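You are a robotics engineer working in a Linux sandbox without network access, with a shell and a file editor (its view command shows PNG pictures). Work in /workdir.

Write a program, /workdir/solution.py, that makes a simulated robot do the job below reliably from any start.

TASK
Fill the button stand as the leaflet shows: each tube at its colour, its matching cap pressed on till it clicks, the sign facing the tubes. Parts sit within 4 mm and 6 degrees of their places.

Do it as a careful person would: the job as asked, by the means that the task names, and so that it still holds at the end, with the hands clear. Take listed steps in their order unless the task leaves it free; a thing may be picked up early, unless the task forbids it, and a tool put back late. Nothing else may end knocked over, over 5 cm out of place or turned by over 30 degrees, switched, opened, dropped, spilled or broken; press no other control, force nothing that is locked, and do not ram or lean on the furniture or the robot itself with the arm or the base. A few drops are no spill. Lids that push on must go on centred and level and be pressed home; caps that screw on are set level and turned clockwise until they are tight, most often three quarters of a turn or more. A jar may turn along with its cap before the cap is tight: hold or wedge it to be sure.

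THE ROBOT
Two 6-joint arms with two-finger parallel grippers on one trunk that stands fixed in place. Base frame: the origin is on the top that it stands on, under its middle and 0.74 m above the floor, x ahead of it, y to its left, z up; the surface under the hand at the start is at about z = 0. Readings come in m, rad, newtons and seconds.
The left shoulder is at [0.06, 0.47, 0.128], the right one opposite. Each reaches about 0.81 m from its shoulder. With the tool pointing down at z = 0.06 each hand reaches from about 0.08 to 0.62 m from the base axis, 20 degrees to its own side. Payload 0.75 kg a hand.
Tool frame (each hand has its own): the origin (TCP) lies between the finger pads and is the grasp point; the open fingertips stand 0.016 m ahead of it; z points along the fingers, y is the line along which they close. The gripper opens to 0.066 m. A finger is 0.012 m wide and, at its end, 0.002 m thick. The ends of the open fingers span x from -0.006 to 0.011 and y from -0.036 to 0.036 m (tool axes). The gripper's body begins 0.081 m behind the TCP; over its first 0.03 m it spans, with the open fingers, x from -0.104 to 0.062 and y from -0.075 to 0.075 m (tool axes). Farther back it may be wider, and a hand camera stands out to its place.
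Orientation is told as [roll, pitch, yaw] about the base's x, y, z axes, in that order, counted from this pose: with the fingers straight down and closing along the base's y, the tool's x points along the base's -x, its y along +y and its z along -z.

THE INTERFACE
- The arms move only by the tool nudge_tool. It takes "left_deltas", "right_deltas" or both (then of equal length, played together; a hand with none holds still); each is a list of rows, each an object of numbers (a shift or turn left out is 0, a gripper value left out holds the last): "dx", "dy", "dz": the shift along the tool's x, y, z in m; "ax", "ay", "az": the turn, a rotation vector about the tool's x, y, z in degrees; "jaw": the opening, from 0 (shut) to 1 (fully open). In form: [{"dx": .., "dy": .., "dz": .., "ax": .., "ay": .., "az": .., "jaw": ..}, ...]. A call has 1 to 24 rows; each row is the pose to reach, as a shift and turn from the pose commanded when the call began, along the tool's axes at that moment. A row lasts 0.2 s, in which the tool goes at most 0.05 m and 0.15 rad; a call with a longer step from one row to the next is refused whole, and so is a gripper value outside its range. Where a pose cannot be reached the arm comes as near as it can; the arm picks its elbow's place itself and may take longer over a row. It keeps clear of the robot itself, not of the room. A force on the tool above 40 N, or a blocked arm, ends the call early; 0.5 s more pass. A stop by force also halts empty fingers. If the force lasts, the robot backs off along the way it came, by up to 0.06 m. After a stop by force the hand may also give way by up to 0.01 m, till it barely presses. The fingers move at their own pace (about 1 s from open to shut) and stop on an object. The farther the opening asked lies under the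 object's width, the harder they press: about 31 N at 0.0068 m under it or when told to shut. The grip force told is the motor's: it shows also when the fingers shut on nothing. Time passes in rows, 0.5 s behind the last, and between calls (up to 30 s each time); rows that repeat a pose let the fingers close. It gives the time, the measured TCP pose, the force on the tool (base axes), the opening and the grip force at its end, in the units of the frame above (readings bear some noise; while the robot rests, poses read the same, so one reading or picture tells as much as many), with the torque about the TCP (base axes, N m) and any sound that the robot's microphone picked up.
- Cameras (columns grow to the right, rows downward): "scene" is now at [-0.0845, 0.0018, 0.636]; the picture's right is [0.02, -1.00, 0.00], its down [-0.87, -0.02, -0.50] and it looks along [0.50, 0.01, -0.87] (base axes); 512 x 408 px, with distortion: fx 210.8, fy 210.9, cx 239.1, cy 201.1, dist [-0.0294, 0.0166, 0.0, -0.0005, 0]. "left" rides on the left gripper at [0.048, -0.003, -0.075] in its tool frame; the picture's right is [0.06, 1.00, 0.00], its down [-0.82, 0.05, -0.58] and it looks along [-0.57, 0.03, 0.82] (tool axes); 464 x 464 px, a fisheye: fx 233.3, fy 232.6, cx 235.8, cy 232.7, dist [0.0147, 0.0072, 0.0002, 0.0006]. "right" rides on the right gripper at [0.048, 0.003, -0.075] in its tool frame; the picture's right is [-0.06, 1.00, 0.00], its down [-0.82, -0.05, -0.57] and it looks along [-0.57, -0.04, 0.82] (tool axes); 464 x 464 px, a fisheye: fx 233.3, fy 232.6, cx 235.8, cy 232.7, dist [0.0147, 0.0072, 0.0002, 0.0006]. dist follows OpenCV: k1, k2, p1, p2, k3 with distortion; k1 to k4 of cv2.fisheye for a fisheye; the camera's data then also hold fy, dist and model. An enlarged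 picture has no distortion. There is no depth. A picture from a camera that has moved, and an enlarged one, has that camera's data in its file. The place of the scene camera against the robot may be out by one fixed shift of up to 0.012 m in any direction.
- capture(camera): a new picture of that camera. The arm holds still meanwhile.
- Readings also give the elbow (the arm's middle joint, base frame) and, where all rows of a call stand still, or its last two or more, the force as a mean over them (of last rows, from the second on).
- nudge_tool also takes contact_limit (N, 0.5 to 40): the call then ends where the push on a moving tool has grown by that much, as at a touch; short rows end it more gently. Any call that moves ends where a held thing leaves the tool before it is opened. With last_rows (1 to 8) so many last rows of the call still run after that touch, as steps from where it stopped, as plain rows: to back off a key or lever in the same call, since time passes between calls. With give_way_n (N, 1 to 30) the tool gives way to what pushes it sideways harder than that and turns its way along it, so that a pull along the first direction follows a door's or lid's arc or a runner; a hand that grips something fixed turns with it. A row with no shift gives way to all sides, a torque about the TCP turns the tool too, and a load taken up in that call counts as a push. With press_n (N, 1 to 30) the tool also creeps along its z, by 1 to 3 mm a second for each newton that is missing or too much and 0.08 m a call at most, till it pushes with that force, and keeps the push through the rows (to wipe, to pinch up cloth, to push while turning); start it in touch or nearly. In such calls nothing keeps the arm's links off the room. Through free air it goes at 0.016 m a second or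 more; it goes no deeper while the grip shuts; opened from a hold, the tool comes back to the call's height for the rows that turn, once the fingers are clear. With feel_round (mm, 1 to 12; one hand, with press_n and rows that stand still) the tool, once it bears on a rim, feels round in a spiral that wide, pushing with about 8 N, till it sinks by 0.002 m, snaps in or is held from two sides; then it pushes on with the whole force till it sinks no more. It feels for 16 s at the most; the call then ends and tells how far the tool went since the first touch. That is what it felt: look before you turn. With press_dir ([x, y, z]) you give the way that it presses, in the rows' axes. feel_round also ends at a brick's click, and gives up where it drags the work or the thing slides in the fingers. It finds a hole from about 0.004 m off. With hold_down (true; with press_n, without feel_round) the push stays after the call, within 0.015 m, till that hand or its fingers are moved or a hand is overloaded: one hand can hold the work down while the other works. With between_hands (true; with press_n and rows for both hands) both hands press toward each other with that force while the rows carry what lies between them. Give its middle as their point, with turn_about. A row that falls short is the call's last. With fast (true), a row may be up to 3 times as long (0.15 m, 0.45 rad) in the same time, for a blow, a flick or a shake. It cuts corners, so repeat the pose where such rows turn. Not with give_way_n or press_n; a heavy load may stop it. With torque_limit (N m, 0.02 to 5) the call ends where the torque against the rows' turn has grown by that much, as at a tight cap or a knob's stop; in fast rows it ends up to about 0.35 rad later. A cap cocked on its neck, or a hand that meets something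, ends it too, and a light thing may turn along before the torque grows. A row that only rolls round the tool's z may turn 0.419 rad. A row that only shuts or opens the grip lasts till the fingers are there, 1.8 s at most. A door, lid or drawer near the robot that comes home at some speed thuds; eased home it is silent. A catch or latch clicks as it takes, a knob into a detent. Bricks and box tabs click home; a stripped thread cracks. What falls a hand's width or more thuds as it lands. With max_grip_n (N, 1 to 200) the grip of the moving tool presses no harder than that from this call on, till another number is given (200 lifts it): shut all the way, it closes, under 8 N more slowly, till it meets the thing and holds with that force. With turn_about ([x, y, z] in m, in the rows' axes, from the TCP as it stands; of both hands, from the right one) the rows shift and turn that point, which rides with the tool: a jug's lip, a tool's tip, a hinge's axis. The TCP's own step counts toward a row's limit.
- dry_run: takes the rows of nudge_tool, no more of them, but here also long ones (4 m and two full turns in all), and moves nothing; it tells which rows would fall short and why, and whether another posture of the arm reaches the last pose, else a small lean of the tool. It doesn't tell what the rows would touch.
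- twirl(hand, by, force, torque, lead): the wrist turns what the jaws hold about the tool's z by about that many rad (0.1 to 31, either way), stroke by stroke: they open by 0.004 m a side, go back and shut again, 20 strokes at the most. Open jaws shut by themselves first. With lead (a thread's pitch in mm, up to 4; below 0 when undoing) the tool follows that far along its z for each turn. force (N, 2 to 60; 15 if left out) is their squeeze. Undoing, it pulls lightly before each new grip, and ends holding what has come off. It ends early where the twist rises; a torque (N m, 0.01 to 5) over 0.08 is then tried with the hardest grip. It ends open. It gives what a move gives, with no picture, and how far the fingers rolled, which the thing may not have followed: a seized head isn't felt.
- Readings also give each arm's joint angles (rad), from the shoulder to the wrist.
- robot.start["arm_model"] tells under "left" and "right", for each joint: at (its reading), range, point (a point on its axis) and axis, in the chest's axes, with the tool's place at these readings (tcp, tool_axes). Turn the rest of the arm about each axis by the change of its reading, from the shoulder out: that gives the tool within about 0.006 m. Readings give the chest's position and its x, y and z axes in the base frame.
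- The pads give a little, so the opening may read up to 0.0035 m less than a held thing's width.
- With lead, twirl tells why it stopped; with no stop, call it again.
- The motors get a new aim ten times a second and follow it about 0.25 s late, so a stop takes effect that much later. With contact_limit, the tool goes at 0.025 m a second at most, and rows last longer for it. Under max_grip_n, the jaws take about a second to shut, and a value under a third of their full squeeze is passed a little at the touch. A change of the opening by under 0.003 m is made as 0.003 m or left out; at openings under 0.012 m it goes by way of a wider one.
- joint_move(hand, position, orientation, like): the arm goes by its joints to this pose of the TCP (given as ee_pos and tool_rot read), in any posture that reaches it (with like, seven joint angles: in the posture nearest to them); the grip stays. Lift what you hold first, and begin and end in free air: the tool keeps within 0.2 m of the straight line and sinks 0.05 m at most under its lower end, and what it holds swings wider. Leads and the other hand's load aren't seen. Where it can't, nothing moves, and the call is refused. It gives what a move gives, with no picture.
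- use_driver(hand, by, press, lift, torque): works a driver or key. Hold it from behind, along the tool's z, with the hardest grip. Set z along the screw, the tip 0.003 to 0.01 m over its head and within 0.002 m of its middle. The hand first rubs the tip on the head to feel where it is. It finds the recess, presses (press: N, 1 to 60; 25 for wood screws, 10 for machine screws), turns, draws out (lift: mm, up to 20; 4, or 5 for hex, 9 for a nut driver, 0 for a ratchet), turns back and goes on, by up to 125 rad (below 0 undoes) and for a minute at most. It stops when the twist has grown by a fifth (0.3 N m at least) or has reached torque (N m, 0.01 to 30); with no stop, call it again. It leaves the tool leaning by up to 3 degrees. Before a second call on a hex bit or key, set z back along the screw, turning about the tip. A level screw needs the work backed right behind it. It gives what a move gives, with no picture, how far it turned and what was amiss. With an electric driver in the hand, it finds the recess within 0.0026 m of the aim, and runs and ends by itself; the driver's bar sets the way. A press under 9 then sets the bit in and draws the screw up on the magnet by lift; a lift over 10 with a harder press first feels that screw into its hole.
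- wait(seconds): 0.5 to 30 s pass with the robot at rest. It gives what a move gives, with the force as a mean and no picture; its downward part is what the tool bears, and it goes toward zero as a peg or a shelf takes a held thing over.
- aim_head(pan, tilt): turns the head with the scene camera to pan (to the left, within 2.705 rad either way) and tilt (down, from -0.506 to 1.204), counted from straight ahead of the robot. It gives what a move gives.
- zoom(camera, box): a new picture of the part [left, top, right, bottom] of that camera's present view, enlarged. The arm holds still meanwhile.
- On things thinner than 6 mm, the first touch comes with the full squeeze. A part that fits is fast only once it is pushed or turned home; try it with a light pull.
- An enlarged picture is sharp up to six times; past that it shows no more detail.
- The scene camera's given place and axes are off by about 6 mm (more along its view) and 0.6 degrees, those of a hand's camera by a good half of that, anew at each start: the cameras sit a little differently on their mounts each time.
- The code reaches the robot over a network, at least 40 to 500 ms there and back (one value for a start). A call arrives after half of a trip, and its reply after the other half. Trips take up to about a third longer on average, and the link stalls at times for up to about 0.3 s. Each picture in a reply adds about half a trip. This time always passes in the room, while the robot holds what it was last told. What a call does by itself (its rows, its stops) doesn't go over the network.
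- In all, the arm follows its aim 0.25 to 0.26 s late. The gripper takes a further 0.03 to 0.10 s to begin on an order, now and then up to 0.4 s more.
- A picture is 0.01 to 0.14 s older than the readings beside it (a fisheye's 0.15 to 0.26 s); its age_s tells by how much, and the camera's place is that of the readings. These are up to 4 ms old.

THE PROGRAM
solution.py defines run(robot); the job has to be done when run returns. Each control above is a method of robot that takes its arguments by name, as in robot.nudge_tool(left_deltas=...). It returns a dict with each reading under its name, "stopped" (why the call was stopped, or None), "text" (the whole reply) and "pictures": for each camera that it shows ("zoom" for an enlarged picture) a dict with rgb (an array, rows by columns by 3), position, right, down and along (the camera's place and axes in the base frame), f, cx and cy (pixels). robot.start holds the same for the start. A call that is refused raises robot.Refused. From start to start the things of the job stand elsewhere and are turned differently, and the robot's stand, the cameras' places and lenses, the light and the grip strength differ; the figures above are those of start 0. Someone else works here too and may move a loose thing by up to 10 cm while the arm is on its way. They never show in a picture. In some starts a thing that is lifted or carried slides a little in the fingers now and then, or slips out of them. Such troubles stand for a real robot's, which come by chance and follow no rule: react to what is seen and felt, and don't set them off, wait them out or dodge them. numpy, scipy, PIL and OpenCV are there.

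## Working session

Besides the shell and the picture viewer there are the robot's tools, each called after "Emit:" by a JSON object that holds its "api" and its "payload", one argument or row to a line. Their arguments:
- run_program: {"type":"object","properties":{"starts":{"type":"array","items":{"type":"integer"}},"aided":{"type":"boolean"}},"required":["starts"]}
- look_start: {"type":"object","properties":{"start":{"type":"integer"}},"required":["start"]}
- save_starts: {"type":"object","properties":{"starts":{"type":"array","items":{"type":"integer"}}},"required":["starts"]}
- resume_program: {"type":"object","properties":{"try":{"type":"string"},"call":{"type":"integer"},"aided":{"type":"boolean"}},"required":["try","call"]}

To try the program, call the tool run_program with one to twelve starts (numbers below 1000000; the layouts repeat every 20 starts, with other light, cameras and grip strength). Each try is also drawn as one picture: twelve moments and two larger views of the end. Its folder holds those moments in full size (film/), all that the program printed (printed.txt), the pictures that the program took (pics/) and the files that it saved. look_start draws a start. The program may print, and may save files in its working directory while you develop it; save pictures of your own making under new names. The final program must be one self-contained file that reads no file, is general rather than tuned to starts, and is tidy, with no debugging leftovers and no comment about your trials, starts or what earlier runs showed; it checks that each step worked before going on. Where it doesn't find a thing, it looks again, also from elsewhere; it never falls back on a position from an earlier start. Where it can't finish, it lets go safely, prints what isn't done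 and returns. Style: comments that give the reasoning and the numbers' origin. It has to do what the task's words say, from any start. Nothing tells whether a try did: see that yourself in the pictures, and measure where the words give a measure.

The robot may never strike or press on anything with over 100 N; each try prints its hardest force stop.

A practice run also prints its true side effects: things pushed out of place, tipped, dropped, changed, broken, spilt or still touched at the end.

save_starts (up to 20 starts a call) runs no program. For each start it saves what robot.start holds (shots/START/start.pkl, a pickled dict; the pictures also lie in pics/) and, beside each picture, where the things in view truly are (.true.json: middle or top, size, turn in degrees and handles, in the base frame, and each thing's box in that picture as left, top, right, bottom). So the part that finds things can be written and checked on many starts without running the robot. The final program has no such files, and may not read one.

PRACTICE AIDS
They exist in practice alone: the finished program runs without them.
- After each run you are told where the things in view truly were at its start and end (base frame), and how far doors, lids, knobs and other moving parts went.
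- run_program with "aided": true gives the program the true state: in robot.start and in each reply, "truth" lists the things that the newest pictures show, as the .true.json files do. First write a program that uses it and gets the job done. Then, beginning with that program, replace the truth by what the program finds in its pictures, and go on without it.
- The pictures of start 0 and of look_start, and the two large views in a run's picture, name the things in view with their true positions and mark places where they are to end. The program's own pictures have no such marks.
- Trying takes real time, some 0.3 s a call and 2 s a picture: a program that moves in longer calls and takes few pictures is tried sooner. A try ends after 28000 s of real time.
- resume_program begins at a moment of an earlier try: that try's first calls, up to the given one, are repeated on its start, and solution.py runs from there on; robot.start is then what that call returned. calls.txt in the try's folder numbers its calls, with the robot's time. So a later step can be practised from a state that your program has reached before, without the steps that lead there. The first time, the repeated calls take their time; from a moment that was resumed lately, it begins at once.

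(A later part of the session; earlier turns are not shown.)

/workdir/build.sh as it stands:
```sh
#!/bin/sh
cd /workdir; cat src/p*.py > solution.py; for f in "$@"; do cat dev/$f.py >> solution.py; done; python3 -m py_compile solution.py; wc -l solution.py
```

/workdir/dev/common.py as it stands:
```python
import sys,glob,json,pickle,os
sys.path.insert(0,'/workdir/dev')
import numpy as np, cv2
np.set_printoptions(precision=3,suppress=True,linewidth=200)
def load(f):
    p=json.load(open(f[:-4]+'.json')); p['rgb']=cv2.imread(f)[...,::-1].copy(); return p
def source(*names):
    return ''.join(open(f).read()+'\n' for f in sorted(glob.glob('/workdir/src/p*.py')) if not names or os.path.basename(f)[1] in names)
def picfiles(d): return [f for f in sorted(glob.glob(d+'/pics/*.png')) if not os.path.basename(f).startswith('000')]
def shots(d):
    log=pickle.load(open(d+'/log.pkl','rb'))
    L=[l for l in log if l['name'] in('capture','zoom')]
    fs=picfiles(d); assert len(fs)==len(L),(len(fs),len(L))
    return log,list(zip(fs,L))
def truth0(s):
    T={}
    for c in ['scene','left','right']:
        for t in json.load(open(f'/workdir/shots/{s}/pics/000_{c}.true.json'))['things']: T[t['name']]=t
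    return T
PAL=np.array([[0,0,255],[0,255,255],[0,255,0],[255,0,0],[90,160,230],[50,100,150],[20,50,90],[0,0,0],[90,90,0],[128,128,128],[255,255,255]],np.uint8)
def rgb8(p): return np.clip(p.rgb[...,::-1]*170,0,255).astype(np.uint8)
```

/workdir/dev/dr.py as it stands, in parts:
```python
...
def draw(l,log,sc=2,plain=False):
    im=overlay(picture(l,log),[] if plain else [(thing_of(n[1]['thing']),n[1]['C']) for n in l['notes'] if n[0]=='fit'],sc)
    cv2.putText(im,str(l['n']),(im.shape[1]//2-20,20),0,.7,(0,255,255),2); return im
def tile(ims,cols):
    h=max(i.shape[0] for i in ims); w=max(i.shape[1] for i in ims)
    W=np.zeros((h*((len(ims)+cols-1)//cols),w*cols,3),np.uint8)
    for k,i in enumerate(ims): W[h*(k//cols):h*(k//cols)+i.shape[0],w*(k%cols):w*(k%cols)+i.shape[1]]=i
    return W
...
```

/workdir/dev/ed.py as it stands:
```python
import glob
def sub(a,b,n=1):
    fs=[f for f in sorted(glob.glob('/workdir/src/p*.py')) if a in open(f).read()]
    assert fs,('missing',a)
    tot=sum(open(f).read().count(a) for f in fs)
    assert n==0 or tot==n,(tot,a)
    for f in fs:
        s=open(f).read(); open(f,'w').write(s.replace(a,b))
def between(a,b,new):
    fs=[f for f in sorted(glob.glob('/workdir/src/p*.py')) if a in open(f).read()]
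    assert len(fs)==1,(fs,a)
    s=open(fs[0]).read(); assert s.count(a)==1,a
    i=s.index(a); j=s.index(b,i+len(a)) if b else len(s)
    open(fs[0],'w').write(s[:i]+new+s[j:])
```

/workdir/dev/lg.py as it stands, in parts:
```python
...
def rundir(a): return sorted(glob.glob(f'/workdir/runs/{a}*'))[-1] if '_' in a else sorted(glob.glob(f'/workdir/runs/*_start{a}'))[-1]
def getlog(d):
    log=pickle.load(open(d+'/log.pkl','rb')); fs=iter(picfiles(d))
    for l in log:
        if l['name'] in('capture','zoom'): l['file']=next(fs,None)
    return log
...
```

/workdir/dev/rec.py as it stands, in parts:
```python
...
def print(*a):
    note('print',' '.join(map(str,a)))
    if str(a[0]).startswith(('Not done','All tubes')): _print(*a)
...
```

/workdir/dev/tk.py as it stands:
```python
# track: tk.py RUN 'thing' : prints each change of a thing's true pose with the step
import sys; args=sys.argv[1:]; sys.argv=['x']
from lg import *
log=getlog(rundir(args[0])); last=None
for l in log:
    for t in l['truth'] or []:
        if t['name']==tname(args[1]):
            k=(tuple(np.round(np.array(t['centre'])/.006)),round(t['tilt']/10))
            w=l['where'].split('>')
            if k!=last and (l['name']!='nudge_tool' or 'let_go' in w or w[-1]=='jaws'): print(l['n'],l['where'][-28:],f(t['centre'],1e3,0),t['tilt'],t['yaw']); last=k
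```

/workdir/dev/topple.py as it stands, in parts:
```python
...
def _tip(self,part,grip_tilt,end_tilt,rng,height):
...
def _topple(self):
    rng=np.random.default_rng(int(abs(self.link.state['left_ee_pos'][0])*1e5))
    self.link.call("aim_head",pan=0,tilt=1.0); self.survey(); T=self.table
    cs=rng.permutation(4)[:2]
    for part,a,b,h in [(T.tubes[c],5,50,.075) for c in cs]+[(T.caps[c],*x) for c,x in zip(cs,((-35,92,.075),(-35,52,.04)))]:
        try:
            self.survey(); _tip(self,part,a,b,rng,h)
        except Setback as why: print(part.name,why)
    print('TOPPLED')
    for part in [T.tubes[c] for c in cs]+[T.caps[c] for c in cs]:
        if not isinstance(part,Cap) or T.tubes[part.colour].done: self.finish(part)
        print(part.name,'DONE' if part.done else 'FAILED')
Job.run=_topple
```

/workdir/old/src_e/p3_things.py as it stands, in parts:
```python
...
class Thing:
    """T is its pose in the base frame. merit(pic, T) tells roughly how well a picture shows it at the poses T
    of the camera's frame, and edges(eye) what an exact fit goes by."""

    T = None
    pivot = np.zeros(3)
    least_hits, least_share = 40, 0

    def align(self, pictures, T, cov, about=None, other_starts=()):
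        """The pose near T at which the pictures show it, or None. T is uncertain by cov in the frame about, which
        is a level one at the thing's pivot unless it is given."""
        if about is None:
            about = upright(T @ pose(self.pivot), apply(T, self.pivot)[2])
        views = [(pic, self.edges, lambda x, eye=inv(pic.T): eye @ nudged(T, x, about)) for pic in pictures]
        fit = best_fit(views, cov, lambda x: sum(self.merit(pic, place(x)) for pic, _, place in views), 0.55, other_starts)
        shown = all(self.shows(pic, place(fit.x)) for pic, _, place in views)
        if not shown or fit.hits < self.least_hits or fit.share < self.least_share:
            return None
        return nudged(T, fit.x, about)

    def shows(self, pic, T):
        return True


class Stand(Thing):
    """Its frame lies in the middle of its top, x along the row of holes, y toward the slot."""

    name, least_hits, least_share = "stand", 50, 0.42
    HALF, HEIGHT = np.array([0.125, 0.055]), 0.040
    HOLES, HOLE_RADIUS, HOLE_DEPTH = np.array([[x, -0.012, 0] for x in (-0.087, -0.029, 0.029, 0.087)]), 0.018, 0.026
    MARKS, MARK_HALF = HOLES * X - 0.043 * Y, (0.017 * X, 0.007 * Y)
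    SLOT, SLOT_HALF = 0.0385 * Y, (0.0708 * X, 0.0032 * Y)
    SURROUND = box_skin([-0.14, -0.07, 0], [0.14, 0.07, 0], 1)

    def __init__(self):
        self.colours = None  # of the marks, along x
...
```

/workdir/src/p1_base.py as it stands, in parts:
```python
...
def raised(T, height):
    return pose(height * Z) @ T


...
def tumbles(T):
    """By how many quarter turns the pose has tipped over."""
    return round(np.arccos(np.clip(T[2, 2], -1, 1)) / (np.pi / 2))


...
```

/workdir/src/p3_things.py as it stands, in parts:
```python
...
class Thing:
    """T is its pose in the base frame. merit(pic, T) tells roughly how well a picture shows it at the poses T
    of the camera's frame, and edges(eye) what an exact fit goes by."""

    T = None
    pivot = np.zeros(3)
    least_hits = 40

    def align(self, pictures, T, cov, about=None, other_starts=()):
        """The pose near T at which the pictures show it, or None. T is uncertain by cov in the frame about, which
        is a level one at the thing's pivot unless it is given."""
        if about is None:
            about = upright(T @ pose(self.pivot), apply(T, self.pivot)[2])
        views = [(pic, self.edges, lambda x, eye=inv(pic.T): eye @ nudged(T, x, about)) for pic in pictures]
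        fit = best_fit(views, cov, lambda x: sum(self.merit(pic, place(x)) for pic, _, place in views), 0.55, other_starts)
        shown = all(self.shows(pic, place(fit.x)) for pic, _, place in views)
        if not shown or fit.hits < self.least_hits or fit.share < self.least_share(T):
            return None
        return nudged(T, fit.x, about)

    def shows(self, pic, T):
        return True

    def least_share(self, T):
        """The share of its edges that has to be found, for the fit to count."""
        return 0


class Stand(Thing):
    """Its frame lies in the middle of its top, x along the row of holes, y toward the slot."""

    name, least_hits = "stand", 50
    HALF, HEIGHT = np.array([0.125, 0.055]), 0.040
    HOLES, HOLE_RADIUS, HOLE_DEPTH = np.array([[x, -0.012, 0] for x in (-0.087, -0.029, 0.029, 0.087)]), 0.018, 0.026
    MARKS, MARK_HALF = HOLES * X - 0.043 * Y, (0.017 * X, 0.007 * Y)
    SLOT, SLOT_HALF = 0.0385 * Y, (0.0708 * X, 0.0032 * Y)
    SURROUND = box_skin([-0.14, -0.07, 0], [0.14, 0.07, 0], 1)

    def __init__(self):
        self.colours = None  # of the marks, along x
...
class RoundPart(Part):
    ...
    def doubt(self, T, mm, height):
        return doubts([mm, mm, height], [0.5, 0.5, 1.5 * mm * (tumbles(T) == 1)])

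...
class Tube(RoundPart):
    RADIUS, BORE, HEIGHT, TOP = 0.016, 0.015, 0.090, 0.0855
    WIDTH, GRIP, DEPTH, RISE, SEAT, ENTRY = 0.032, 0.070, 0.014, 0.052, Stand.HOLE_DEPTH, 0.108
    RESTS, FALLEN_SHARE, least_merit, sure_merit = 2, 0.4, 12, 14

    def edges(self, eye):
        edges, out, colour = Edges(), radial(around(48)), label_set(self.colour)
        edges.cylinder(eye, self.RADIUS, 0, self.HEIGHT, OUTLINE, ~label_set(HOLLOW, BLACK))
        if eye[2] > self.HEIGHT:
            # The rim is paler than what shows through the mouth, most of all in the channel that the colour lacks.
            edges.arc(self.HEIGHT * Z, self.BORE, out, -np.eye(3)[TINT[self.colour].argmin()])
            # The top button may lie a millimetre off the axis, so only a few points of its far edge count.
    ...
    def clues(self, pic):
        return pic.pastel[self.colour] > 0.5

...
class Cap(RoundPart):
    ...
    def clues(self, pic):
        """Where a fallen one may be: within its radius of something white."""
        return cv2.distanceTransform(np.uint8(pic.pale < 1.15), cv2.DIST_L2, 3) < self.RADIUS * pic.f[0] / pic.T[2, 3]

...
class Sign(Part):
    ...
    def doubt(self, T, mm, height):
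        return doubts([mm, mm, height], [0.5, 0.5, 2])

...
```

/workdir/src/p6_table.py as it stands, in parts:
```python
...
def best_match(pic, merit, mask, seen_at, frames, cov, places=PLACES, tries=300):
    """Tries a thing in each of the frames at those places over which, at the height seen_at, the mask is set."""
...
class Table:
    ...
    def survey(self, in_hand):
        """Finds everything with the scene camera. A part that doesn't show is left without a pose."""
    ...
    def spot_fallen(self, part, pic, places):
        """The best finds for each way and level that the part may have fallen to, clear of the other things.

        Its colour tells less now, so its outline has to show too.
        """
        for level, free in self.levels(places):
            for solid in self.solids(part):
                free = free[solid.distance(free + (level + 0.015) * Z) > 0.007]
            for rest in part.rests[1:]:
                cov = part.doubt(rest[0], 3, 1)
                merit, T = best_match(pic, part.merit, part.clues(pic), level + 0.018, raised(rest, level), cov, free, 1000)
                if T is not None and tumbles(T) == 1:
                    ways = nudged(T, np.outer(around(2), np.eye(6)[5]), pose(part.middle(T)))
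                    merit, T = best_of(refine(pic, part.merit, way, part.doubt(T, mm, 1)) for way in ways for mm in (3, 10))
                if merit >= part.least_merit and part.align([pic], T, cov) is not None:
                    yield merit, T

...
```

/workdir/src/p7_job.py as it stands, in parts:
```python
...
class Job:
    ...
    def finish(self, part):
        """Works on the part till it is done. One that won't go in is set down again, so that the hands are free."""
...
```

View /workdir/view/a.png

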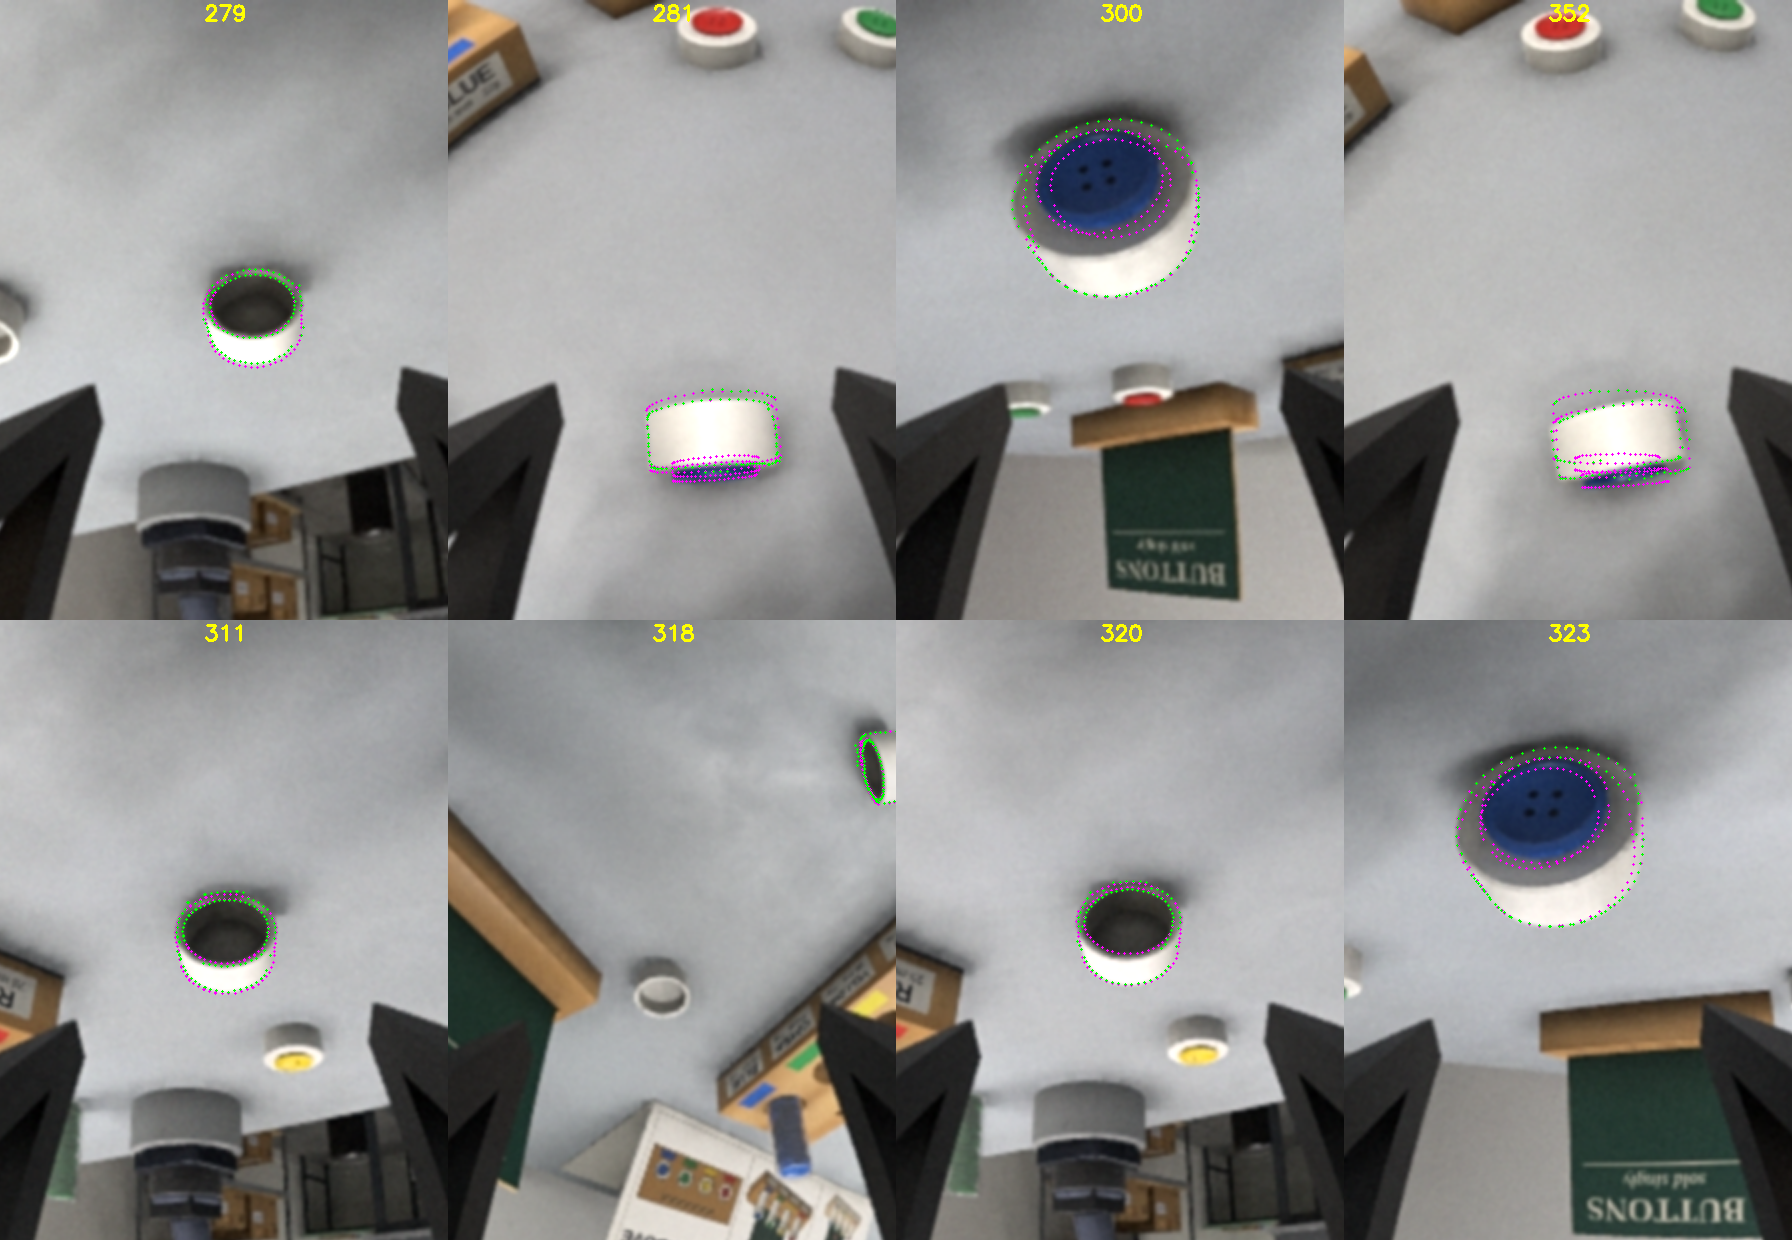

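```bash
cd /workdir/dev; python3 lg.py 017_start7 156-213 'red tube' | grep -v "survey" | cut -c1-200 | sed 's/deliver>put_tube>//; s/stopped in row.*tool ch//' | awk 'NR<26 || NR>48'; python3 lg.py 017_start12 114-118 'yellow tube'| cut -c1-250;  python3 lg.py 017_start15 264-267 'green cap'| cut -c1-250; python3 lg.py 017_start1 76-80 'red cap'| cut -c1-250
```

```text
156 grasp capt l | red tube [0.1 -0.2 1.2][0.5 1.2 0.0] 105/0.64 <redube [401 356 45] t0>
157 grasp>jaws nudg l n1 p[400.5 342.6 73.3] F[1.1 -0.2 2.9] o30.2 <redube [401 354 45] t0>
158  nudg l n9 p[394.4 344.8 114.0] F[1.4 -0.5 -1.4] o30.2 <redube [394 357 86] t2>
159  nudg l n2 p[399.5 342.4 124.4] F[-0.5 0.5 -2.4] o30.2 <redube [400 354 96] t0>
160 deliver>travel nudg l n23 p[234.2 -44.4 202.8] F[1.5 -0.5 0.4] o30.2 <redube [241 -33 175] t3>
161 sight capt l | stand [-0.6 -0.6 0.8][-0.0 -0.3 -0.2] 417/0.89 | red tube [-1.1 0.2 -0.2][0.5 -1.1 -0.1] 125/0.77 <redube [241 -33 174] t3>
162 hover>settle nudg l n20 p[228.1 -44.7 121.5] F[1.0 -0.6 -0.2] o30.2 <redube [234 -32 94] t1>
163 hover>settle nudg l n9 p[228.0 -43.7 122.1] F[1.0 -1.1 0.2] o30.2 <redube [234 -31 95] t0>
164 hover>sight capt l | stand [0.1 -0.2 0.5][0.1 0.0 -0.0] 357/0.78 | red tube [1.2 -0.2 -0.8][0.7 1.6 -0.2] 102/0.63 <redube [234 -31 95] t0>
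165 hover>settle nudg l n9 p[227.2 -43.7 114.5] F[1.1 -3.9 0.1] o30.2 <redube [234 -31 87] t1>
166 hover>settle nudg l n11 p[230.0 -45.0 122.1] F[1.2 -3.7 0.6] o30.2 <redube [237 -33 95] t3>
167 hover>settle nudg l n9 p[227.9 -46.7 125.8] F[1.7 -3.0 0.5] o30.2 <redube [235 -35 98] t3>
168 hover>settle nudg l n9 p[228.6 -44.0 121.3] F[1.0 -2.0 0.7] o30.2 <redube [235 -32 94] t2>
169 hover>sight capt l | stand [0.1 0.1 0.2][-0.0 0.0 -0.0] 382/0.83 | red tube [0.1 0.0 -0.2][0.1 -0.0 -0.0] 98/0.60 <redube [235 -32 94] t2>
170 hover>settle nudg l n9 p[228.5 -44.8 125.5] F[1.0 -2.9 0.1] o30.2 <redube [235 -33 98] t3>
171 hover>sight capt l | stand [-0.2 -0.1 0.2][0.0 -0.1 0.0] 390/0.85 | red tube [0.0 -0.0 -0.2][0.0 -0.1 -0.0] 104/0.64 <redube [235 -33 98] t3>
172 lower nudg l n20 p[226.5 -43.0 110.2] F[-1.4 4.0 -1.0] o30.2 contact=8 STOP  <redube [233 -31 83] t2>
173 lower nudg l n15 p[226.7 -44.1 109.1] F[-1.1 1.1 -2.1] o30.2 contact=8 STOP  || red tube: it met the hole's rim <redube [233 -32 82] t
174 deliver>put_tube nudg l n6 p[226.7 -43.6 130.5] F[0.0 0.2 -1.6] o30.2 <redube [233 -31 103] t1>
175 deliver>put_tube nudg l n2 p[226.5 -43.8 137.3] F[0.7 -0.8 -1.1] o30.2 <redube [233 -31 110] t1>
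176 sight capt l | stand [-0.0 0.0 0.1][-0.0 -0.0 -0.1] 400/0.86 | red tube [-0.2 0.0 -0.1][-0.1 1.4 0.0] 87/0.53 | red tube [-0.2 0.0 -0.1][-0.1 1.4 0.0] 87/0.53 | red tube [-0.6 0.1
177 hover>settle nudg l n9 p[231.5 -46.2 137.7] F[0.8 -0.8 0.6] o30.2 <redube [237 -32 111] t3>
178 hover>settle nudg l n8 p[227.3 -45.1 122.9] F[-0.3 -1.2 0.0] o30.2 <redube [232 -30 96] t5>
179 hover>settle nudg l n9 p[228.9 -44.8 120.3] F[-0.4 0.2 0.3] o30.2 <redube [234 -30 93] t5>
180 hover>sight capt l | stand [0.1 -0.0 0.4][0.1 -0.0 -0.0] 321/0.69 | stand [0.1 -0.0 0.4][0.1 -0.0 -0.0] 321/0.69 | red tube [0.3 0.0 0.4][-0.9 4.5 0.2] 111/0.68 <redube [234 -30 9
204 hover>settle nudg l n9 p[225.8 -44.1 120.7] F[0.9 -1.0 -0.7] o30.2 <redube [231 -32 93] t1>
205 hover>settle nudg l n10 p[228.6 -42.1 118.4] F[1.1 -2.4 0.5] o30.2 <redube [235 -30 91] t0>
206 hover>settle nudg l n10 p[228.3 -44.0 122.7] F[0.9 -3.0 1.3] o30.2 <redube [234 -32 95] t1>
207 hover>sight capt l | stand [0.0 -0.3 0.2][-0.0 0.1 0.0] 382/0.84 | red tube [0.0 0.0 -0.0][0.0 -0.0 0.0] 124/0.76 <redube [234 -32 95] t1>
208 lower nudg l n18 p[227.4 -45.2 109.3] F[0.7 -0.3 -0.3] o30.2 contact=8 STOP  <redube [234 -33 82] t1>
209 lower nudg l n14 p[227.2 -45.1 86.1] F[0.0 0.6 7.5] o30.2 contact=8 <redube [233 -33 59] t0>
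210 let_go>jaws nudg l n1 p[227.0 -44.6 82.7] F[1.1 1.4 1.5] o43.2 <redube [234 -33 59] t0>
211 let_go nudg l n9 p[225.6 -42.4 116.3] F[1.1 -0.9 -1.3] o43.2 <redube [234 -33 59] t0>
212 let_go nudg l n5 p[227.2 -44.5 134.5] F[0.5 0.0 -2.3] o43.2 <redube [234 -33 59] t0>
213 check capt l | stand [-0.2 0.1 -0.0][0.0 0.0 -0.1] 400/0.87 | red tube [1.5 -0.9 -0.9][-0.2 0.8 -0.0] 113/0.69 || red tube is off by [-0.2 -1.8 -0.9] || red tube DONE <redube [234
114 survey>survey zoom s | sign [0.3 3.2 -3.0][0.7 -0.5 -0.4] 188/0.71 <yelube [380 158 16] t90>
115 locate>inspect>travel nudg l n15 p[331.2 176.4 102.0] F[0.7 0.1 1.0] o65.9 <yelube [380 158 16] t90>
116 locate>inspect capt l | yellow tube [-1.8 -1.9 0.2][0.0 0.1 -3.1] 68/0.42 | yellow tube [3.2 0.0 -1.1][0.0 -0.4 0.7] 79/0.48 <yelube [380 158 16] t90>
117 approach>travel nudg l n2 p[354.0 163.1 71.6] F[-2.1 2.4 -0.7] o54.1 <yelube [380 158 16] t90>
118 grasp capt l | yellow tube [6.7 -1.2 1.2][-0.0 -0.2 -0.5] 64/0.39 | yellow tube [-1.2 -0.5 0.3][0.0 0.1 -0.9] 64/0.39 || yellow tube: it isn't where it was <yelube [380 158 16] t90>
264 locate>inspect>travel nudg r n15 p[463.0 -402.8 107.8] F[-2.7 1.4 -0.4] o65.8 <grecap [477 -369 19] t90>
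265 locate>inspect capt r | green cap [-0.5 -1.5 -0.3][-0.0 -0.1 -1.9] 81/0.76 <grecap [477 -369 19] t90>
266 approach>travel nudg r n15 p[473.2 -342.5 64.3] F[-3.0 -2.0 -0.4] o59.8 <grecap [477 -369 19] t90>
267 grasp capt r | green cap [-1.6 -0.9 2.3][-0.0 -0.0 -1.3] 49/0.46 | green cap [0.7 -1.0 2.4][-0.0 -0.1 -1.5] 54/0.51 || green cap: it isn't where it was <grecap [477 -369 19] t90>
76  nudg l n12 p[355.7 250.8 164.5] F[-2.1 2.1 -1.4] o65.9 <redcap [255 -134 10] t0>
77 park>travel nudg l n12 p[279.9 442.0 264.0] F[-0.3 0.7 -2.0] o65.9 <redcap [255 -134 10] t0>
78 survey>survey capt s <redcap [255 -134 10] t0>
79 survey>survey zoom s | stand [-0.0 0.0 -0.0][0.0 0.0 0.0] 380/0.91 <redcap [255 -134 10] t0>
80 survey>survey zoom s | green tube [-2.1 1.3 -0.1][0.0 0.0 -0.1] 77/0.71 | blue tube [0.2 3.3 0.0][-0.0 0.1 2.1] 95/0.58 <redcap [255 -134 10] t0>
```

```bash
cd /workdir/dev; python3 - <<'E'
from ed import *
sub('''fit.share < self.least_share(T):''','''fit.share < max(share, self.least_share):''')
sub("def align(self, pictures, T, cov, about=None, other_starts=()):","def align(self, pictures, T, cov, about=None, other_starts=(), share=0):")
sub('''is a level one at the thing's pivot unless it is given."""''','''is a level one at the thing's pivot unless it is given. At least that share of its edges has to be found."""''')
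sub("    least_hits = 40\n","    least_hits, least_share = 40, 0\n")
sub('''
    def least_share(self, T):
        """The share of its edges that has to be found, for the fit to count."""
        return 0
''','')
sub('''name, least_hits = "stand", 50''','''name, least_hits, least_share = "stand", 50, 0.42''')
sub('''    def least_share(self, T):
        return 0.42

''','')
sub('''    def least_share(self, T):
        return self.FALLEN_SHARE if tumbles(T) else 0

''','')
sub("RESTS, FALLEN_SHARE, least_merit, sure_merit = 2, 0.4, 12, 14","RESTS, FALLEN_SHARE, least_merit, sure_merit = 2, 0.33, 12, 14")
sub("part.align([pic], T, cov) is not None:","part.align([pic], T, part.doubt(T, 3, 2.5), share=part.FALLEN_SHARE) is not None:")
sub('''                cov = part.doubt(rest[0], 3, 1)
                merit, T = best_match(pic, part.merit, part.clues(pic), level + 0.018, raised(rest, level), cov, free, 1000)''','''                merit, T = best_match(pic, part.merit, part.clues(pic), level + 0.018, raised(rest, level),
                                      part.doubt(rest[0], 3, 1), free, 1000)''')
s=open('topple.py').read()
i=s.index("    for part,a,b,h in"); 
s=s[:i]+'''    for part,a,b,h in [(T.tubes[c],5,50,.075) for c in cs]+[(T.caps[c],*x) for c,x in zip(cs,((-35,92,.075),(-35,52,.04)))]:
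        try:
            self.survey(); _tip(self,part,a,b,rng,h)
        except Setback as why: print('fixture',part.name,why)
        if not isinstance(part,Cap) or T.tubes[part.colour].done: self.finish(part)
        print(part.name,'DONE' if part.done else 'FAILED')
Job.run=_topple
'''
open('topple.py','w').write(s)
E
cd ..; ./build.sh topple rec
```

```text
1827 solution.py
```

Emit:
{"api": "run_program", "payload": {
  "starts": [12,7,10,14,16,18],
  "aided": true
}}

```text
start 12: the program ran to its end; ended at 914 s after 479 calls; force stops 0; side effects: none; picture: runs/018_start12/film.png
truly, at the start (base frame, m): button stand middle [0.417, -0.079, 0.02], turned -80.0 degrees; red button tube middle [0.25, 0.268, 0.045], turned -164.0 degrees; yellow button tube middle [0.315, 0.251, 0.045], turned 75.0 degrees; green button tube middle [0.237, 0.051, 0.045], turned 110.0 degrees; blue button tube middle [0.22, 0.185, 0.045], turned 124.0 degrees; buttons sign middle [0.443, -0.347, 0.085], turned -88.0 degrees; red button cap middle [0.349, -0.293, 0.01], turned -135.0 degrees; yellow button cap middle [0.213, -0.208, 0.01], turned 41.0 degrees; green button cap middle [0.314, -0.37, 0.01], turned 32.0 degrees; blue button cap middle [0.167, -0.356, 0.01], turned -75.0 degrees; sign holder middle [0.443, -0.347, 0.015], turned -88.0 degrees; leaflet middle [0.655, -0.023, 0.133], turned -87.0 degrees
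truly, at the end (base frame, m): button stand middle [0.417, -0.079, 0.02], turned -80.0 degrees; red button tube middle [0.25, 0.268, 0.045], turned -164.0 degrees; yellow button tube middle [0.401, -0.052, 0.059], turned -40.0 degrees; green button tube middle [0.237, 0.051, 0.045], turned 110.0 degrees; blue button tube middle [0.419, -0.167, 0.059], turned -84.0 degrees; buttons sign middle [0.443, -0.347, 0.085], turned -88.0 degrees; red button cap middle [0.349, -0.293, 0.01], turned -135.0 degrees; yellow button cap middle [0.401, -0.052, 0.1], turned -9.0 degrees; green button cap middle [0.314, -0.37, 0.01], turned 32.0 degrees; blue button cap middle [0.419, -0.167, 0.1], turned -33.0 degrees; sign holder middle [0.443, -0.347, 0.015], turned -88.0 degrees; orange sieve middle [0.26, 0.458, 0.012], turned -65.0 degrees; leaflet middle [0.655, -0.023, 0.133], turned -87.0 degrees; purple sieve middle [0.385, 0.458, 0.012], turned 35.0 degrees; catch pan middle [0.26, 0.588, 0.012], turned -90.0 degrees; green sieve middle [0.385, 0.588, 0.012], turned -15.0 degrees

start 7: the program ran to its end; ended at 819 s after 422 calls; force stops 0; side effects: none; picture: runs/018_start7/film.png
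truly, at the start (base frame, m): button stand middle [0.318, -0.006, 0.02], turned 10.0 degrees; red button tube middle [0.282, 0.3, 0.045], turned -11.0 degrees; yellow button tube middle [0.416, 0.229, 0.045], turned 76.0 degrees; green button tube middle [0.073, 0.081, 0.045], turned -174.0 degrees; blue button tube middle [0.259, 0.138, 0.045], turned -102.0 degrees; buttons sign middle [0.425, -0.269, 0.085], turned -108.0 degrees; red button cap middle [0.304, -0.125, 0.01], turned 4.0 degrees; yellow button cap middle [0.07, -0.141, 0.01], turned 158.0 degrees; green button cap middle [0.208, -0.325, 0.01], turned -57.0 degrees; blue button cap middle [0.157, -0.184, 0.01], turned -99.0 degrees; sign holder middle [0.425, -0.269, 0.015], turned -108.0 degrees; leaflet middle [0.598, 0.153, 0.133], turned -88.0 degrees
truly, at the end (base frame, m): button stand middle [0.318, -0.006, 0.02], turned 10.0 degrees; red button tube middle [0.235, -0.033, 0.059], turned 88.0 degrees; yellow button tube middle [0.416, 0.229, 0.045], turned 76.0 degrees; green button tube middle [0.073, 0.081, 0.045], turned -174.0 degrees; blue button tube middle [0.405, -0.003, 0.059], turned -161.0 degrees; buttons sign middle [0.425, -0.269, 0.085], turned -108.0 degrees; red button cap middle [0.235, -0.033, 0.1], turned -173.0 degrees; yellow button cap middle [0.07, -0.141, 0.01], turned 158.0 degrees; green button cap middle [0.208, -0.325, 0.01], turned -57.0 degrees; blue button cap middle [0.405, -0.003, 0.1], turned -100.0 degrees; leaflet middle [0.598, 0.153, 0.133], turned -88.0 degrees; purple sieve middle [0.335, 0.558, 0.012], turned 35.0 degrees; orange sieve middle [0.21, 0.558, 0.012], turned -65.0 degrees; sign holder middle [0.425, -0.269, 0.015], turned -108.0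 degrees; green sieve middle [0.335, 0.688, 0.012], turned -15.0 degrees; catch pan middle [0.21, 0.688, 0.012], turned -90.0 degrees

start 10: the program ran to its end; ended at 707 s after 376 calls; force stops 0; side effects: none; picture: runs/018_start10/film.png
truly, at the start (base frame, m): button stand middle [0.391, -0.097, 0.02], turned 168.0 degrees; red button tube middle [0.447, 0.19, 0.045], turned -102.0 degrees; yellow button tube middle [0.35, 0.226, 0.045], turned 156.0 degrees; green button tube middle [0.139, 0.012, 0.045], turned 136.0 degrees; blue button tube middle [0.464, 0.126, 0.045], turned 36.0 degrees; buttons sign middle [0.492, -0.364, 0.085], turned -95.0 degrees; red button cap middle [0.387, -0.249, 0.01], turned -114.0 degrees; yellow button cap middle [0.298, -0.224, 0.01], turned 177.0 degrees; green button cap middle [0.22, -0.293, 0.01], turned -76.0 degrees; blue button cap middle [0.091, -0.281, 0.01], turned -74.0 degrees; sign holder middle [0.492, -0.364, 0.015], turned -95.0 degrees; leaflet middle [0.653, -0.009, 0.133], turned -93.0 degrees; purple sieve middle [0.385, 0.458, 0.012], turned 35.0 degrees; orange sieve middle [0.26, 0.458, 0.012], turned -65.0 degrees
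truly, at the end (base frame, m): button stand middle [0.391, -0.097, 0.02], turned 168.0 degrees; red button tube middle [0.447, 0.19, 0.045], turned -102.0 degrees; yellow button tube middle [0.422, -0.092, 0.059], turned -149.0 degrees; green button tube middle [0.139, 0.012, 0.045], turned 136.0 degrees; blue button tube middle [0.308, -0.068, 0.059], turned 8.0 degrees; buttons sign middle [0.492, -0.364, 0.085], turned -95.0 degrees; red button cap middle [0.387, -0.249, 0.01], turned -114.0 degrees; yellow button cap middle [0.422, -0.092, 0.1], turned -13.0 degrees; green button cap middle [0.22, -0.293, 0.01], turned -76.0 degrees; blue button cap middle [0.308, -0.068, 0.1], turned 3.0 degrees; orange sieve middle [0.26, 0.458, 0.012], turned -65.0 degrees; purple sieve middle [0.385, 0.458, 0.012], turned 35.0 degrees; catch pan middle [0.26, 0.588, 0.012], turned -90.0 degrees; green sieve middle [0.385, 0.588, 0.012], turned -15.0 degrees; leaflet middle [0.653, -0.009, 0.133], turned -93.0 degrees; bead funnel middle [0.495, 0.61, 0.035], turned -90.0 degrees

start 14: the program ran to its end; ended at 724 s after 360 calls; force stops 0; side effects: none; picture: runs/018_start14/film.png
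truly, at the start (base frame, m): button stand middle [0.269, 0.055, 0.02], turned 18.0 degrees; red button tube middle [0.323, 0.293, 0.045], turned -52.0 degrees; yellow button tube middle [0.431, 0.357, 0.045], turned 88.0 degrees; green button tube middle [0.259, 0.241, 0.045], turned -28.0 degrees; blue button tube middle [0.374, 0.189, 0.045], turned 26.0 degrees; buttons sign middle [0.549, -0.191, 0.085], turned -103.0 degrees; red button cap middle [0.417, -0.129, 0.01], turned -168.0 degrees; yellow button cap middle [0.271, -0.143, 0.01], turned -95.0 degrees; green button cap middle [0.408, -0.227, 0.01], turned 104.0 degrees; blue button cap middle [0.175, -0.104, 0.01], turned -29.0 degrees; leaflet middle [0.615, 0.141, 0.133], turned -76.0 degrees; sign holder middle [0.549, -0.191, 0.015], turned -103.0 degrees
truly, at the end (base frame, m): button stand middle [0.269, 0.055, 0.02], turned 18.0 degrees; red button tube middle [0.19, 0.016, 0.059], turned 5.0 degrees; yellow button tube middle [0.245, 0.034, 0.059], turned -46.0 degrees; green button tube middle [0.259, 0.241, 0.045], turned -28.0 degrees; blue button tube middle [0.374, 0.189, 0.045], turned 26.0 degrees; buttons sign middle [0.549, -0.191, 0.085], turned -103.0 degrees; red button cap middle [0.19, 0.016, 0.1], turned 123.0 degrees; yellow button cap middle [0.245, 0.034, 0.1], turned 130.0 degrees; green button cap middle [0.408, -0.227, 0.01], turned 104.0 degrees; blue button cap middle [0.175, -0.104, 0.01], turned -29.0 degrees; orange sieve middle [0.26, 0.558, 0.012], turned -65.0 degrees; purple sieve middle [0.385, 0.558, 0.012], turned 35.0 degrees; catch pan middle [0.26, 0.688, 0.012], turned -90.0 degrees; green sieve middle [0.385, 0.688, 0.012], turned -15.0 degrees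; bead funnel middle [0.495, 0.71, 0.035], turned -90.0 degrees; leaflet middle [0.615, 0.141, 0.133], turned -76.0 degrees

start 16: the program ran to its end; ended at 1080 s after 552 calls; force stops 0; side effects: none; picture: runs/018_start16/film.png
truly, at the start (base frame, m): button stand middle [0.288, 0.001, 0.02], turned 6.0 degrees; red button tube middle [0.314, 0.285, 0.045], turned 146.0 degrees; yellow button tube middle [0.416, 0.272, 0.045], turned 101.0 degrees; green button tube middle [0.339, 0.2, 0.045], turned 61.0 degrees; blue button tube middle [0.384, 0.132, 0.045], turned 115.0 degrees; buttons sign middle [0.455, -0.327, 0.085], turned -80.0 degrees; red button cap middle [0.305, -0.129, 0.01], turned -87.0 degrees; yellow button cap middle [0.25, -0.215, 0.01], turned 2.0 degrees; green button cap middle [0.415, -0.183, 0.01], turned 45.0 degrees; blue button cap middle [0.173, -0.236, 0.01], turned -51.0 degrees; sign holder middle [0.455, -0.327, 0.015], turned -80.0 degrees; leaflet middle [0.585, 0.055, 0.133], turned -89.0 degrees; orange sieve middle [0.26, 0.508, 0.012], turned -65.0 degrees; purple sieve middle [0.385, 0.508, 0.012], turned 35.0 degrees
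truly, at the end (base frame, m): button stand middle [0.288, 0.001, 0.02], turned 6.0 degrees; red button tube middle [0.314, 0.286, 0.045], turned 145.0 degrees; yellow button tube middle [0.416, 0.272, 0.045], turned 101.0 degrees; green button tube middle [0.107, 0.138, 0.045], turned -85.0 degrees; blue button tube middle [0.376, -0.001, 0.059], turned 51.0 degrees; buttons sign middle [0.455, -0.327, 0.085], turned -80.0 degrees; red button cap middle [0.305, -0.129, 0.01], turned -87.0 degrees; yellow button cap middle [0.25, -0.215, 0.01], turned 2.0 degrees; green button cap middle [0.272, -0.367, 0.01], turned 45.0 degrees; blue button cap middle [0.376, -0.001, 0.1], turned -49.0 degrees; orange sieve middle [0.26, 0.508, 0.012], turned -65.0 degrees; purple sieve middle [0.385, 0.508, 0.012], turned 35.0 degrees; catch pan middle [0.26, 0.638, 0.012], turned -90.0 degrees; sign holder middle [0.455, -0.327, 0.015], turned -80.0 degrees; green sieve middle [0.385, 0.638, 0.012], turned -15.0 degrees; bead funnel middle [0.495, 0.66, 0.035], turned -90.0 degrees

start 18: the program ran to its end; ended at 723 s after 367 calls; force stops 0; side effects: none; picture: runs/018_start18/film.png
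truly, at the start (base frame, m): button stand middle [0.387, 0.061, 0.02], turned -178.0 degrees; red button tube middle [0.356, 0.176, 0.045], turned 157.0 degrees; yellow button tube middle [0.491, 0.186, 0.045], turned -167.0 degrees; green button tube middle [0.273, 0.172, 0.045], turned -42.0 degrees; blue button tube middle [0.41, 0.281, 0.045], turned -34.0 degrees; buttons sign middle [0.573, -0.143, 0.085], turned -89.0 degrees; red button cap middle [0.436, -0.136, 0.01], turned 16.0 degrees; yellow button cap middle [0.199, -0.026, 0.01], turned -58.0 degrees; green button cap middle [0.429, -0.273, 0.01], turned 91.0 degrees; blue button cap middle [0.175, -0.205, 0.01], turned 50.0 degrees; leaflet middle [0.647, 0.187, 0.133], turned -91.0 degrees; sign holder middle [0.573, -0.143, 0.015], turned -89.0 degrees
truly, at the end (base frame, m): button stand middle [0.387, 0.061, 0.02], turned -178.0 degrees; red button tube middle [0.356, 0.176, 0.045], turned 157.0 degrees; yellow button tube middle [0.491, 0.186, 0.045], turned -167.0 degrees; green button tube middle [0.486, 0.355, 0.045], turned 76.0 degrees; blue button tube middle [0.299, 0.07, 0.059], turned 50.0 degrees; buttons sign middle [0.573, -0.143, 0.085], turned -89.0 degrees; red button cap middle [0.436, -0.136, 0.01], turned 16.0 degrees; yellow button cap middle [0.199, -0.026, 0.01], turned -58.0 degrees; green button cap middle [0.392, -0.288, 0.01], turned 91.0 degrees; blue button cap middle [0.299, 0.07, 0.1], turned 7.0 degrees; orange sieve middle [0.26, 0.558, 0.012], turned -65.0 degrees; purple sieve middle [0.385, 0.558, 0.012], turned 35.0 degrees; catch pan middle [0.26, 0.688, 0.012], turned -90.0 degrees; leaflet middle [0.647, 0.187, 0.133], turned -91.0 degrees; green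 sieve middle [0.385, 0.688, 0.012], turned -15.0 degrees; sign holder middle [0.573, -0.143, 0.015], turned -89.0 degrees
```

```bash
cd /workdir/dev; python3 sm.py 018 | grep -v "DONE$" | cut -c1-200;  python3 tk.py 018_start16 'green tube'; echo; python3 tk.py 018_start18 'green tube'
```

```text
018_start7 422 snaps 2  tube[0.6 232.4 198.1 0.8] t0 cap[0.7 216.2 306.7 0.9] t0 sign[59.7 -315.8 -9.0] t0 
     243!thud@jaws
018_start10 376 snaps 2  tube[281.8 0.7 187.5 0.9] t0 cap[184.8 0.8 258.6 1.0] t0 sign[-154.3 202.0 -9.0] t0 
     162:blue tube: it isn't where it was
     241!thud@jaws
018_start12 479 snaps 2  tube[298.7 1.0 160.6 1.3] t0 cap[170.5 1.0 246.3 1.3] t0 sign[268.4 -59.1 -9.0] t0 
     112:yellow tube: it met the hole's rim
     229!thud@jaws
     269:yellow cap: it isn't where it was
     280:yellow cap: it isn't where it was
     414:blue cap: the blue cap left the fingers
018_start14 360 snaps 2  tube[0.7 0.6 193.4 120.8] t0 cap[0.8 0.7 312.7 151.1] t0 sign[190.3 -358.7 -9.0] t0 
018_start16 552 snaps 1  tube[294.3 277.1 185.3 0.9] t180 cap[151.3 219.8 364.4 0.9] t180 sign[131.8 -381.9 -9.0] t0 
     75!thud@eliver>set_down>travel
     75:blue tube: the blue tube left the fingers
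     83:blue tube: neither hand can get at it
     101:blue tube: the blue tube left the fingers
     232:green tube: no camera shows it
     261:green tube: no camera shows it
     290:green tube: no camera shows it
     319:green tube: no camera shows it
     348:green tube: no camera shows it
     377:green tube: no camera shows it
     406:green tube: no camera shows it
     435:green tube: no camera shows it
     464:green tube: no camera shows it
     464:green tube FAILED
     483!thud@jaws
     501:blue cap: it isn't between the fingers
     552:green cap FAILED
018_start18 367 snaps 1  tube[105.0 112.2 279.6 0.6] t180 cap[229.3 165.5 372.6 0.7] t180 sign[-178.8 172.2 -9.0] t0 
     95:green tube: it isn't where it was
     106:green tube: it isn't where it was
     116:green tube: it isn't where it was
     127:green tube: it isn't where it was
     137:green tube: it isn't where it was
     148:green tube: it isn't where it was
     158:green tube: it isn't where it was
     168:green tube: it isn't where it was
     178:green tube: it isn't where it was
     178:green tube FAILED
     292:green cap FAILED
1  [339 200 45] 0 61.0
171 jaws [285 147 16] 90 45.0
197 deliver>set_down [110 133 98] 177 -86.0
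201 deliver>set_down>let_go>jaws [107 138 45] 180 -85.0

1  [273 172 45] 0 -42.0
46 grasp>jaws [271 171 45] 0 -42.0
51 jaws [309 322 16] 90 103.0
78 deliver>set_down [486 351 97] 178 80.0
83 deliver>set_down>let_go>jaws [485 355 45] 180 81.0
```

```bash
cd /workdir/dev; python3 lg.py 018_start16 176-200 'green tube' | grep "capt" | cut -c1-200;  python3 lg.py 018_start18 56-95 'green tube' | grep "capt" | cut -c1-200
```

```text
180 locate>inspect capt l | green tube [1.2 -4.0 0.5][-0.0 -0.1 -2.5] 52/0.48 | green tube [0.7 -4.1 0.7][-0.0 -0.1 -2.6] 52/0.48 <greube [285 147 16] t90>
182 grasp capt l | green tube [-12.7 -4.8 0.5][0.0 0.2 -2.8] 93/0.89 <greube [285 147 16] t90>
185 grasp capt l | green tube [-4.6 -5.6 8.0][0.0 0.3 -2.8] 63/0.61 <greube [285 147 16] t90>
187 grasp capt l | green tube [-7.4 -4.8 1.5][0.0 0.0 -2.8] 71/0.67 <greube [285 147 16] t90>
189 grasp capt l | green tube [-5.2 -5.1 1.5][0.0 0.0 -2.9] 72/0.69 <greube [285 147 16] t90>
197 deliver>set_down capt l | green tube [1.7 0.0 -1.2][0.0 0.5 0.6] 47/0.46 | green tube [-0.9 0.1 -1.1][0.0 0.5 0.5] 49/0.48 | green tube [-3.4 0.1 -1.2][-0.0 -0.3 0.2] 48/0.47 | green tube [-0.8 0.
60 locate>inspect capt l | green tube [-1.6 -1.9 1.9][0.0 0.0 -2.0] 42/0.39 | green tube [-1.7 -1.9 2.0][0.0 0.0 -2.0] 41/0.38 <greube [309 322 16] t90>
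62 grasp capt l | green tube [-8.7 2.9 1.5][0.0 -0.0 1.2] 78/0.75 <greube [309 322 16] t90>
65 grasp capt l | green tube [-7.1 1.9 7.5][-0.0 0.1 1.1] 76/0.72 <greube [309 322 16] t90>
67 grasp capt l | green tube [-9.3 2.7 1.3][-0.0 0.0 1.3] 79/0.75 <greube [309 322 16] t90>
69 grasp capt l | green tube [-7.2 1.5 7.8][0.0 0.2 -0.6] 50/0.48 | green tube [-1.5 2.0 7.3][-0.0 0.1 1.0] 71/0.67 <greube [309 322 16] t90>
78 deliver>set_down capt l | green tube [-0.5 0.3 3.3][-0.0 -1.3 0.4] 33/0.38 | green tube [-2.0 0.3 3.1][-0.0 -1.3 0.3] 31/0.34 | green tube [-4.9 0.3 2.1][-0.0 -1.7 0.5] 38/0.39 | green tube [-4.9 0
87 survey>survey capt s <greube [485 355 45] t180>
93 locate>inspect capt l | green tube [1.1 -0.5 2.1][0.0 0.0 -1.0] 51/0.47 | green tube [-3.6 -0.4 1.9][-0.0 -0.1 -0.9] 45/0.42 <greube [485 355 45] t180>
95 grasp capt l | green tube [2.2 -2.8 1.9][-0.0 0.1 2.2] 10/0.12 | green tube [3.2 -2.4 1.2][0.0 0.0 -1.7] 14/0.16 || green tube: it isn't where it was <greube [485 355 45] t180>
```

```bash
cd /workdir/dev; python3 dr.py 018_start16 180,182,197,179 2 120 p; cp ../view/a.png ../view/b.png; python3 dr.py 018_start18 60,62,78,93 2 120 p; python3 -c "
import cv2,numpy as np
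a,b=cv2.imread('/workdir/view/a.png'),cv2.imread('/workdir/view/b.png'); w=min(a.shape[1],b.shape[1]); cv2.imwrite('/workdir/view/a.png',np.vstack([b[:620,:w],a[:620,:w]]))" || true
```

```text
Traceback (most recent call last):
  File "/workdir/dev/dr.py", line 30, in <module>
    ims=[draw(log[int(n)-1],log,sc,len(sys.argv)>5) for n in sys.argv[2].split(',')]
         ~~~~^^^^^^^^^^^^^^^^^^^^^^^^^^^^^^^^^^^^^^
  File "/workdir/dev/dr.py", line 20, in draw
    im=overlay(picture(l,log),[] if plain else [(thing_of(n[1]['thing']),n[1]['C']) for n in l['notes'] if n[0]=='fit'],sc)
               ~~~~~~~^^^^^^^
  File "/workdir/dev/dr.py", line 11, in picture
    return Picture(load(l['file']),w)
                        ~^^^^^^^^
KeyError: 'file'
```

```bash
cd /workdir/dev; cat > two.py <<'E'
# two.py RUN:n,n,n RUN:n,n ... [p]: centre crops of hand pictures, in rows
import sys; args=sys.argv[1:]; sys.argv=['x']
from dr import *
ims=[]
for a in args:
    if ':' not in a: continue
    r,ns=a.split(':'); log=getlog(rundir(r))
    for n in ns.split(','):
        l=log[int(n)-1]; im=draw(l,log,2,'p' in args)
        ims.append(im[:640,240:-240] if l['name']=='capture' else cv2.resize(im,None,fx=448/im.shape[1],fy=448/im.shape[1],interpolation=cv2.INTER_AREA))
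cv2.imwrite('/workdir/view/a.png',tile(ims,min(4,len(ims))))
E
python3 two.py 018_start16:180,182,189,197 018_start18:60,62,78,93 p
```

```text
(no output)
```

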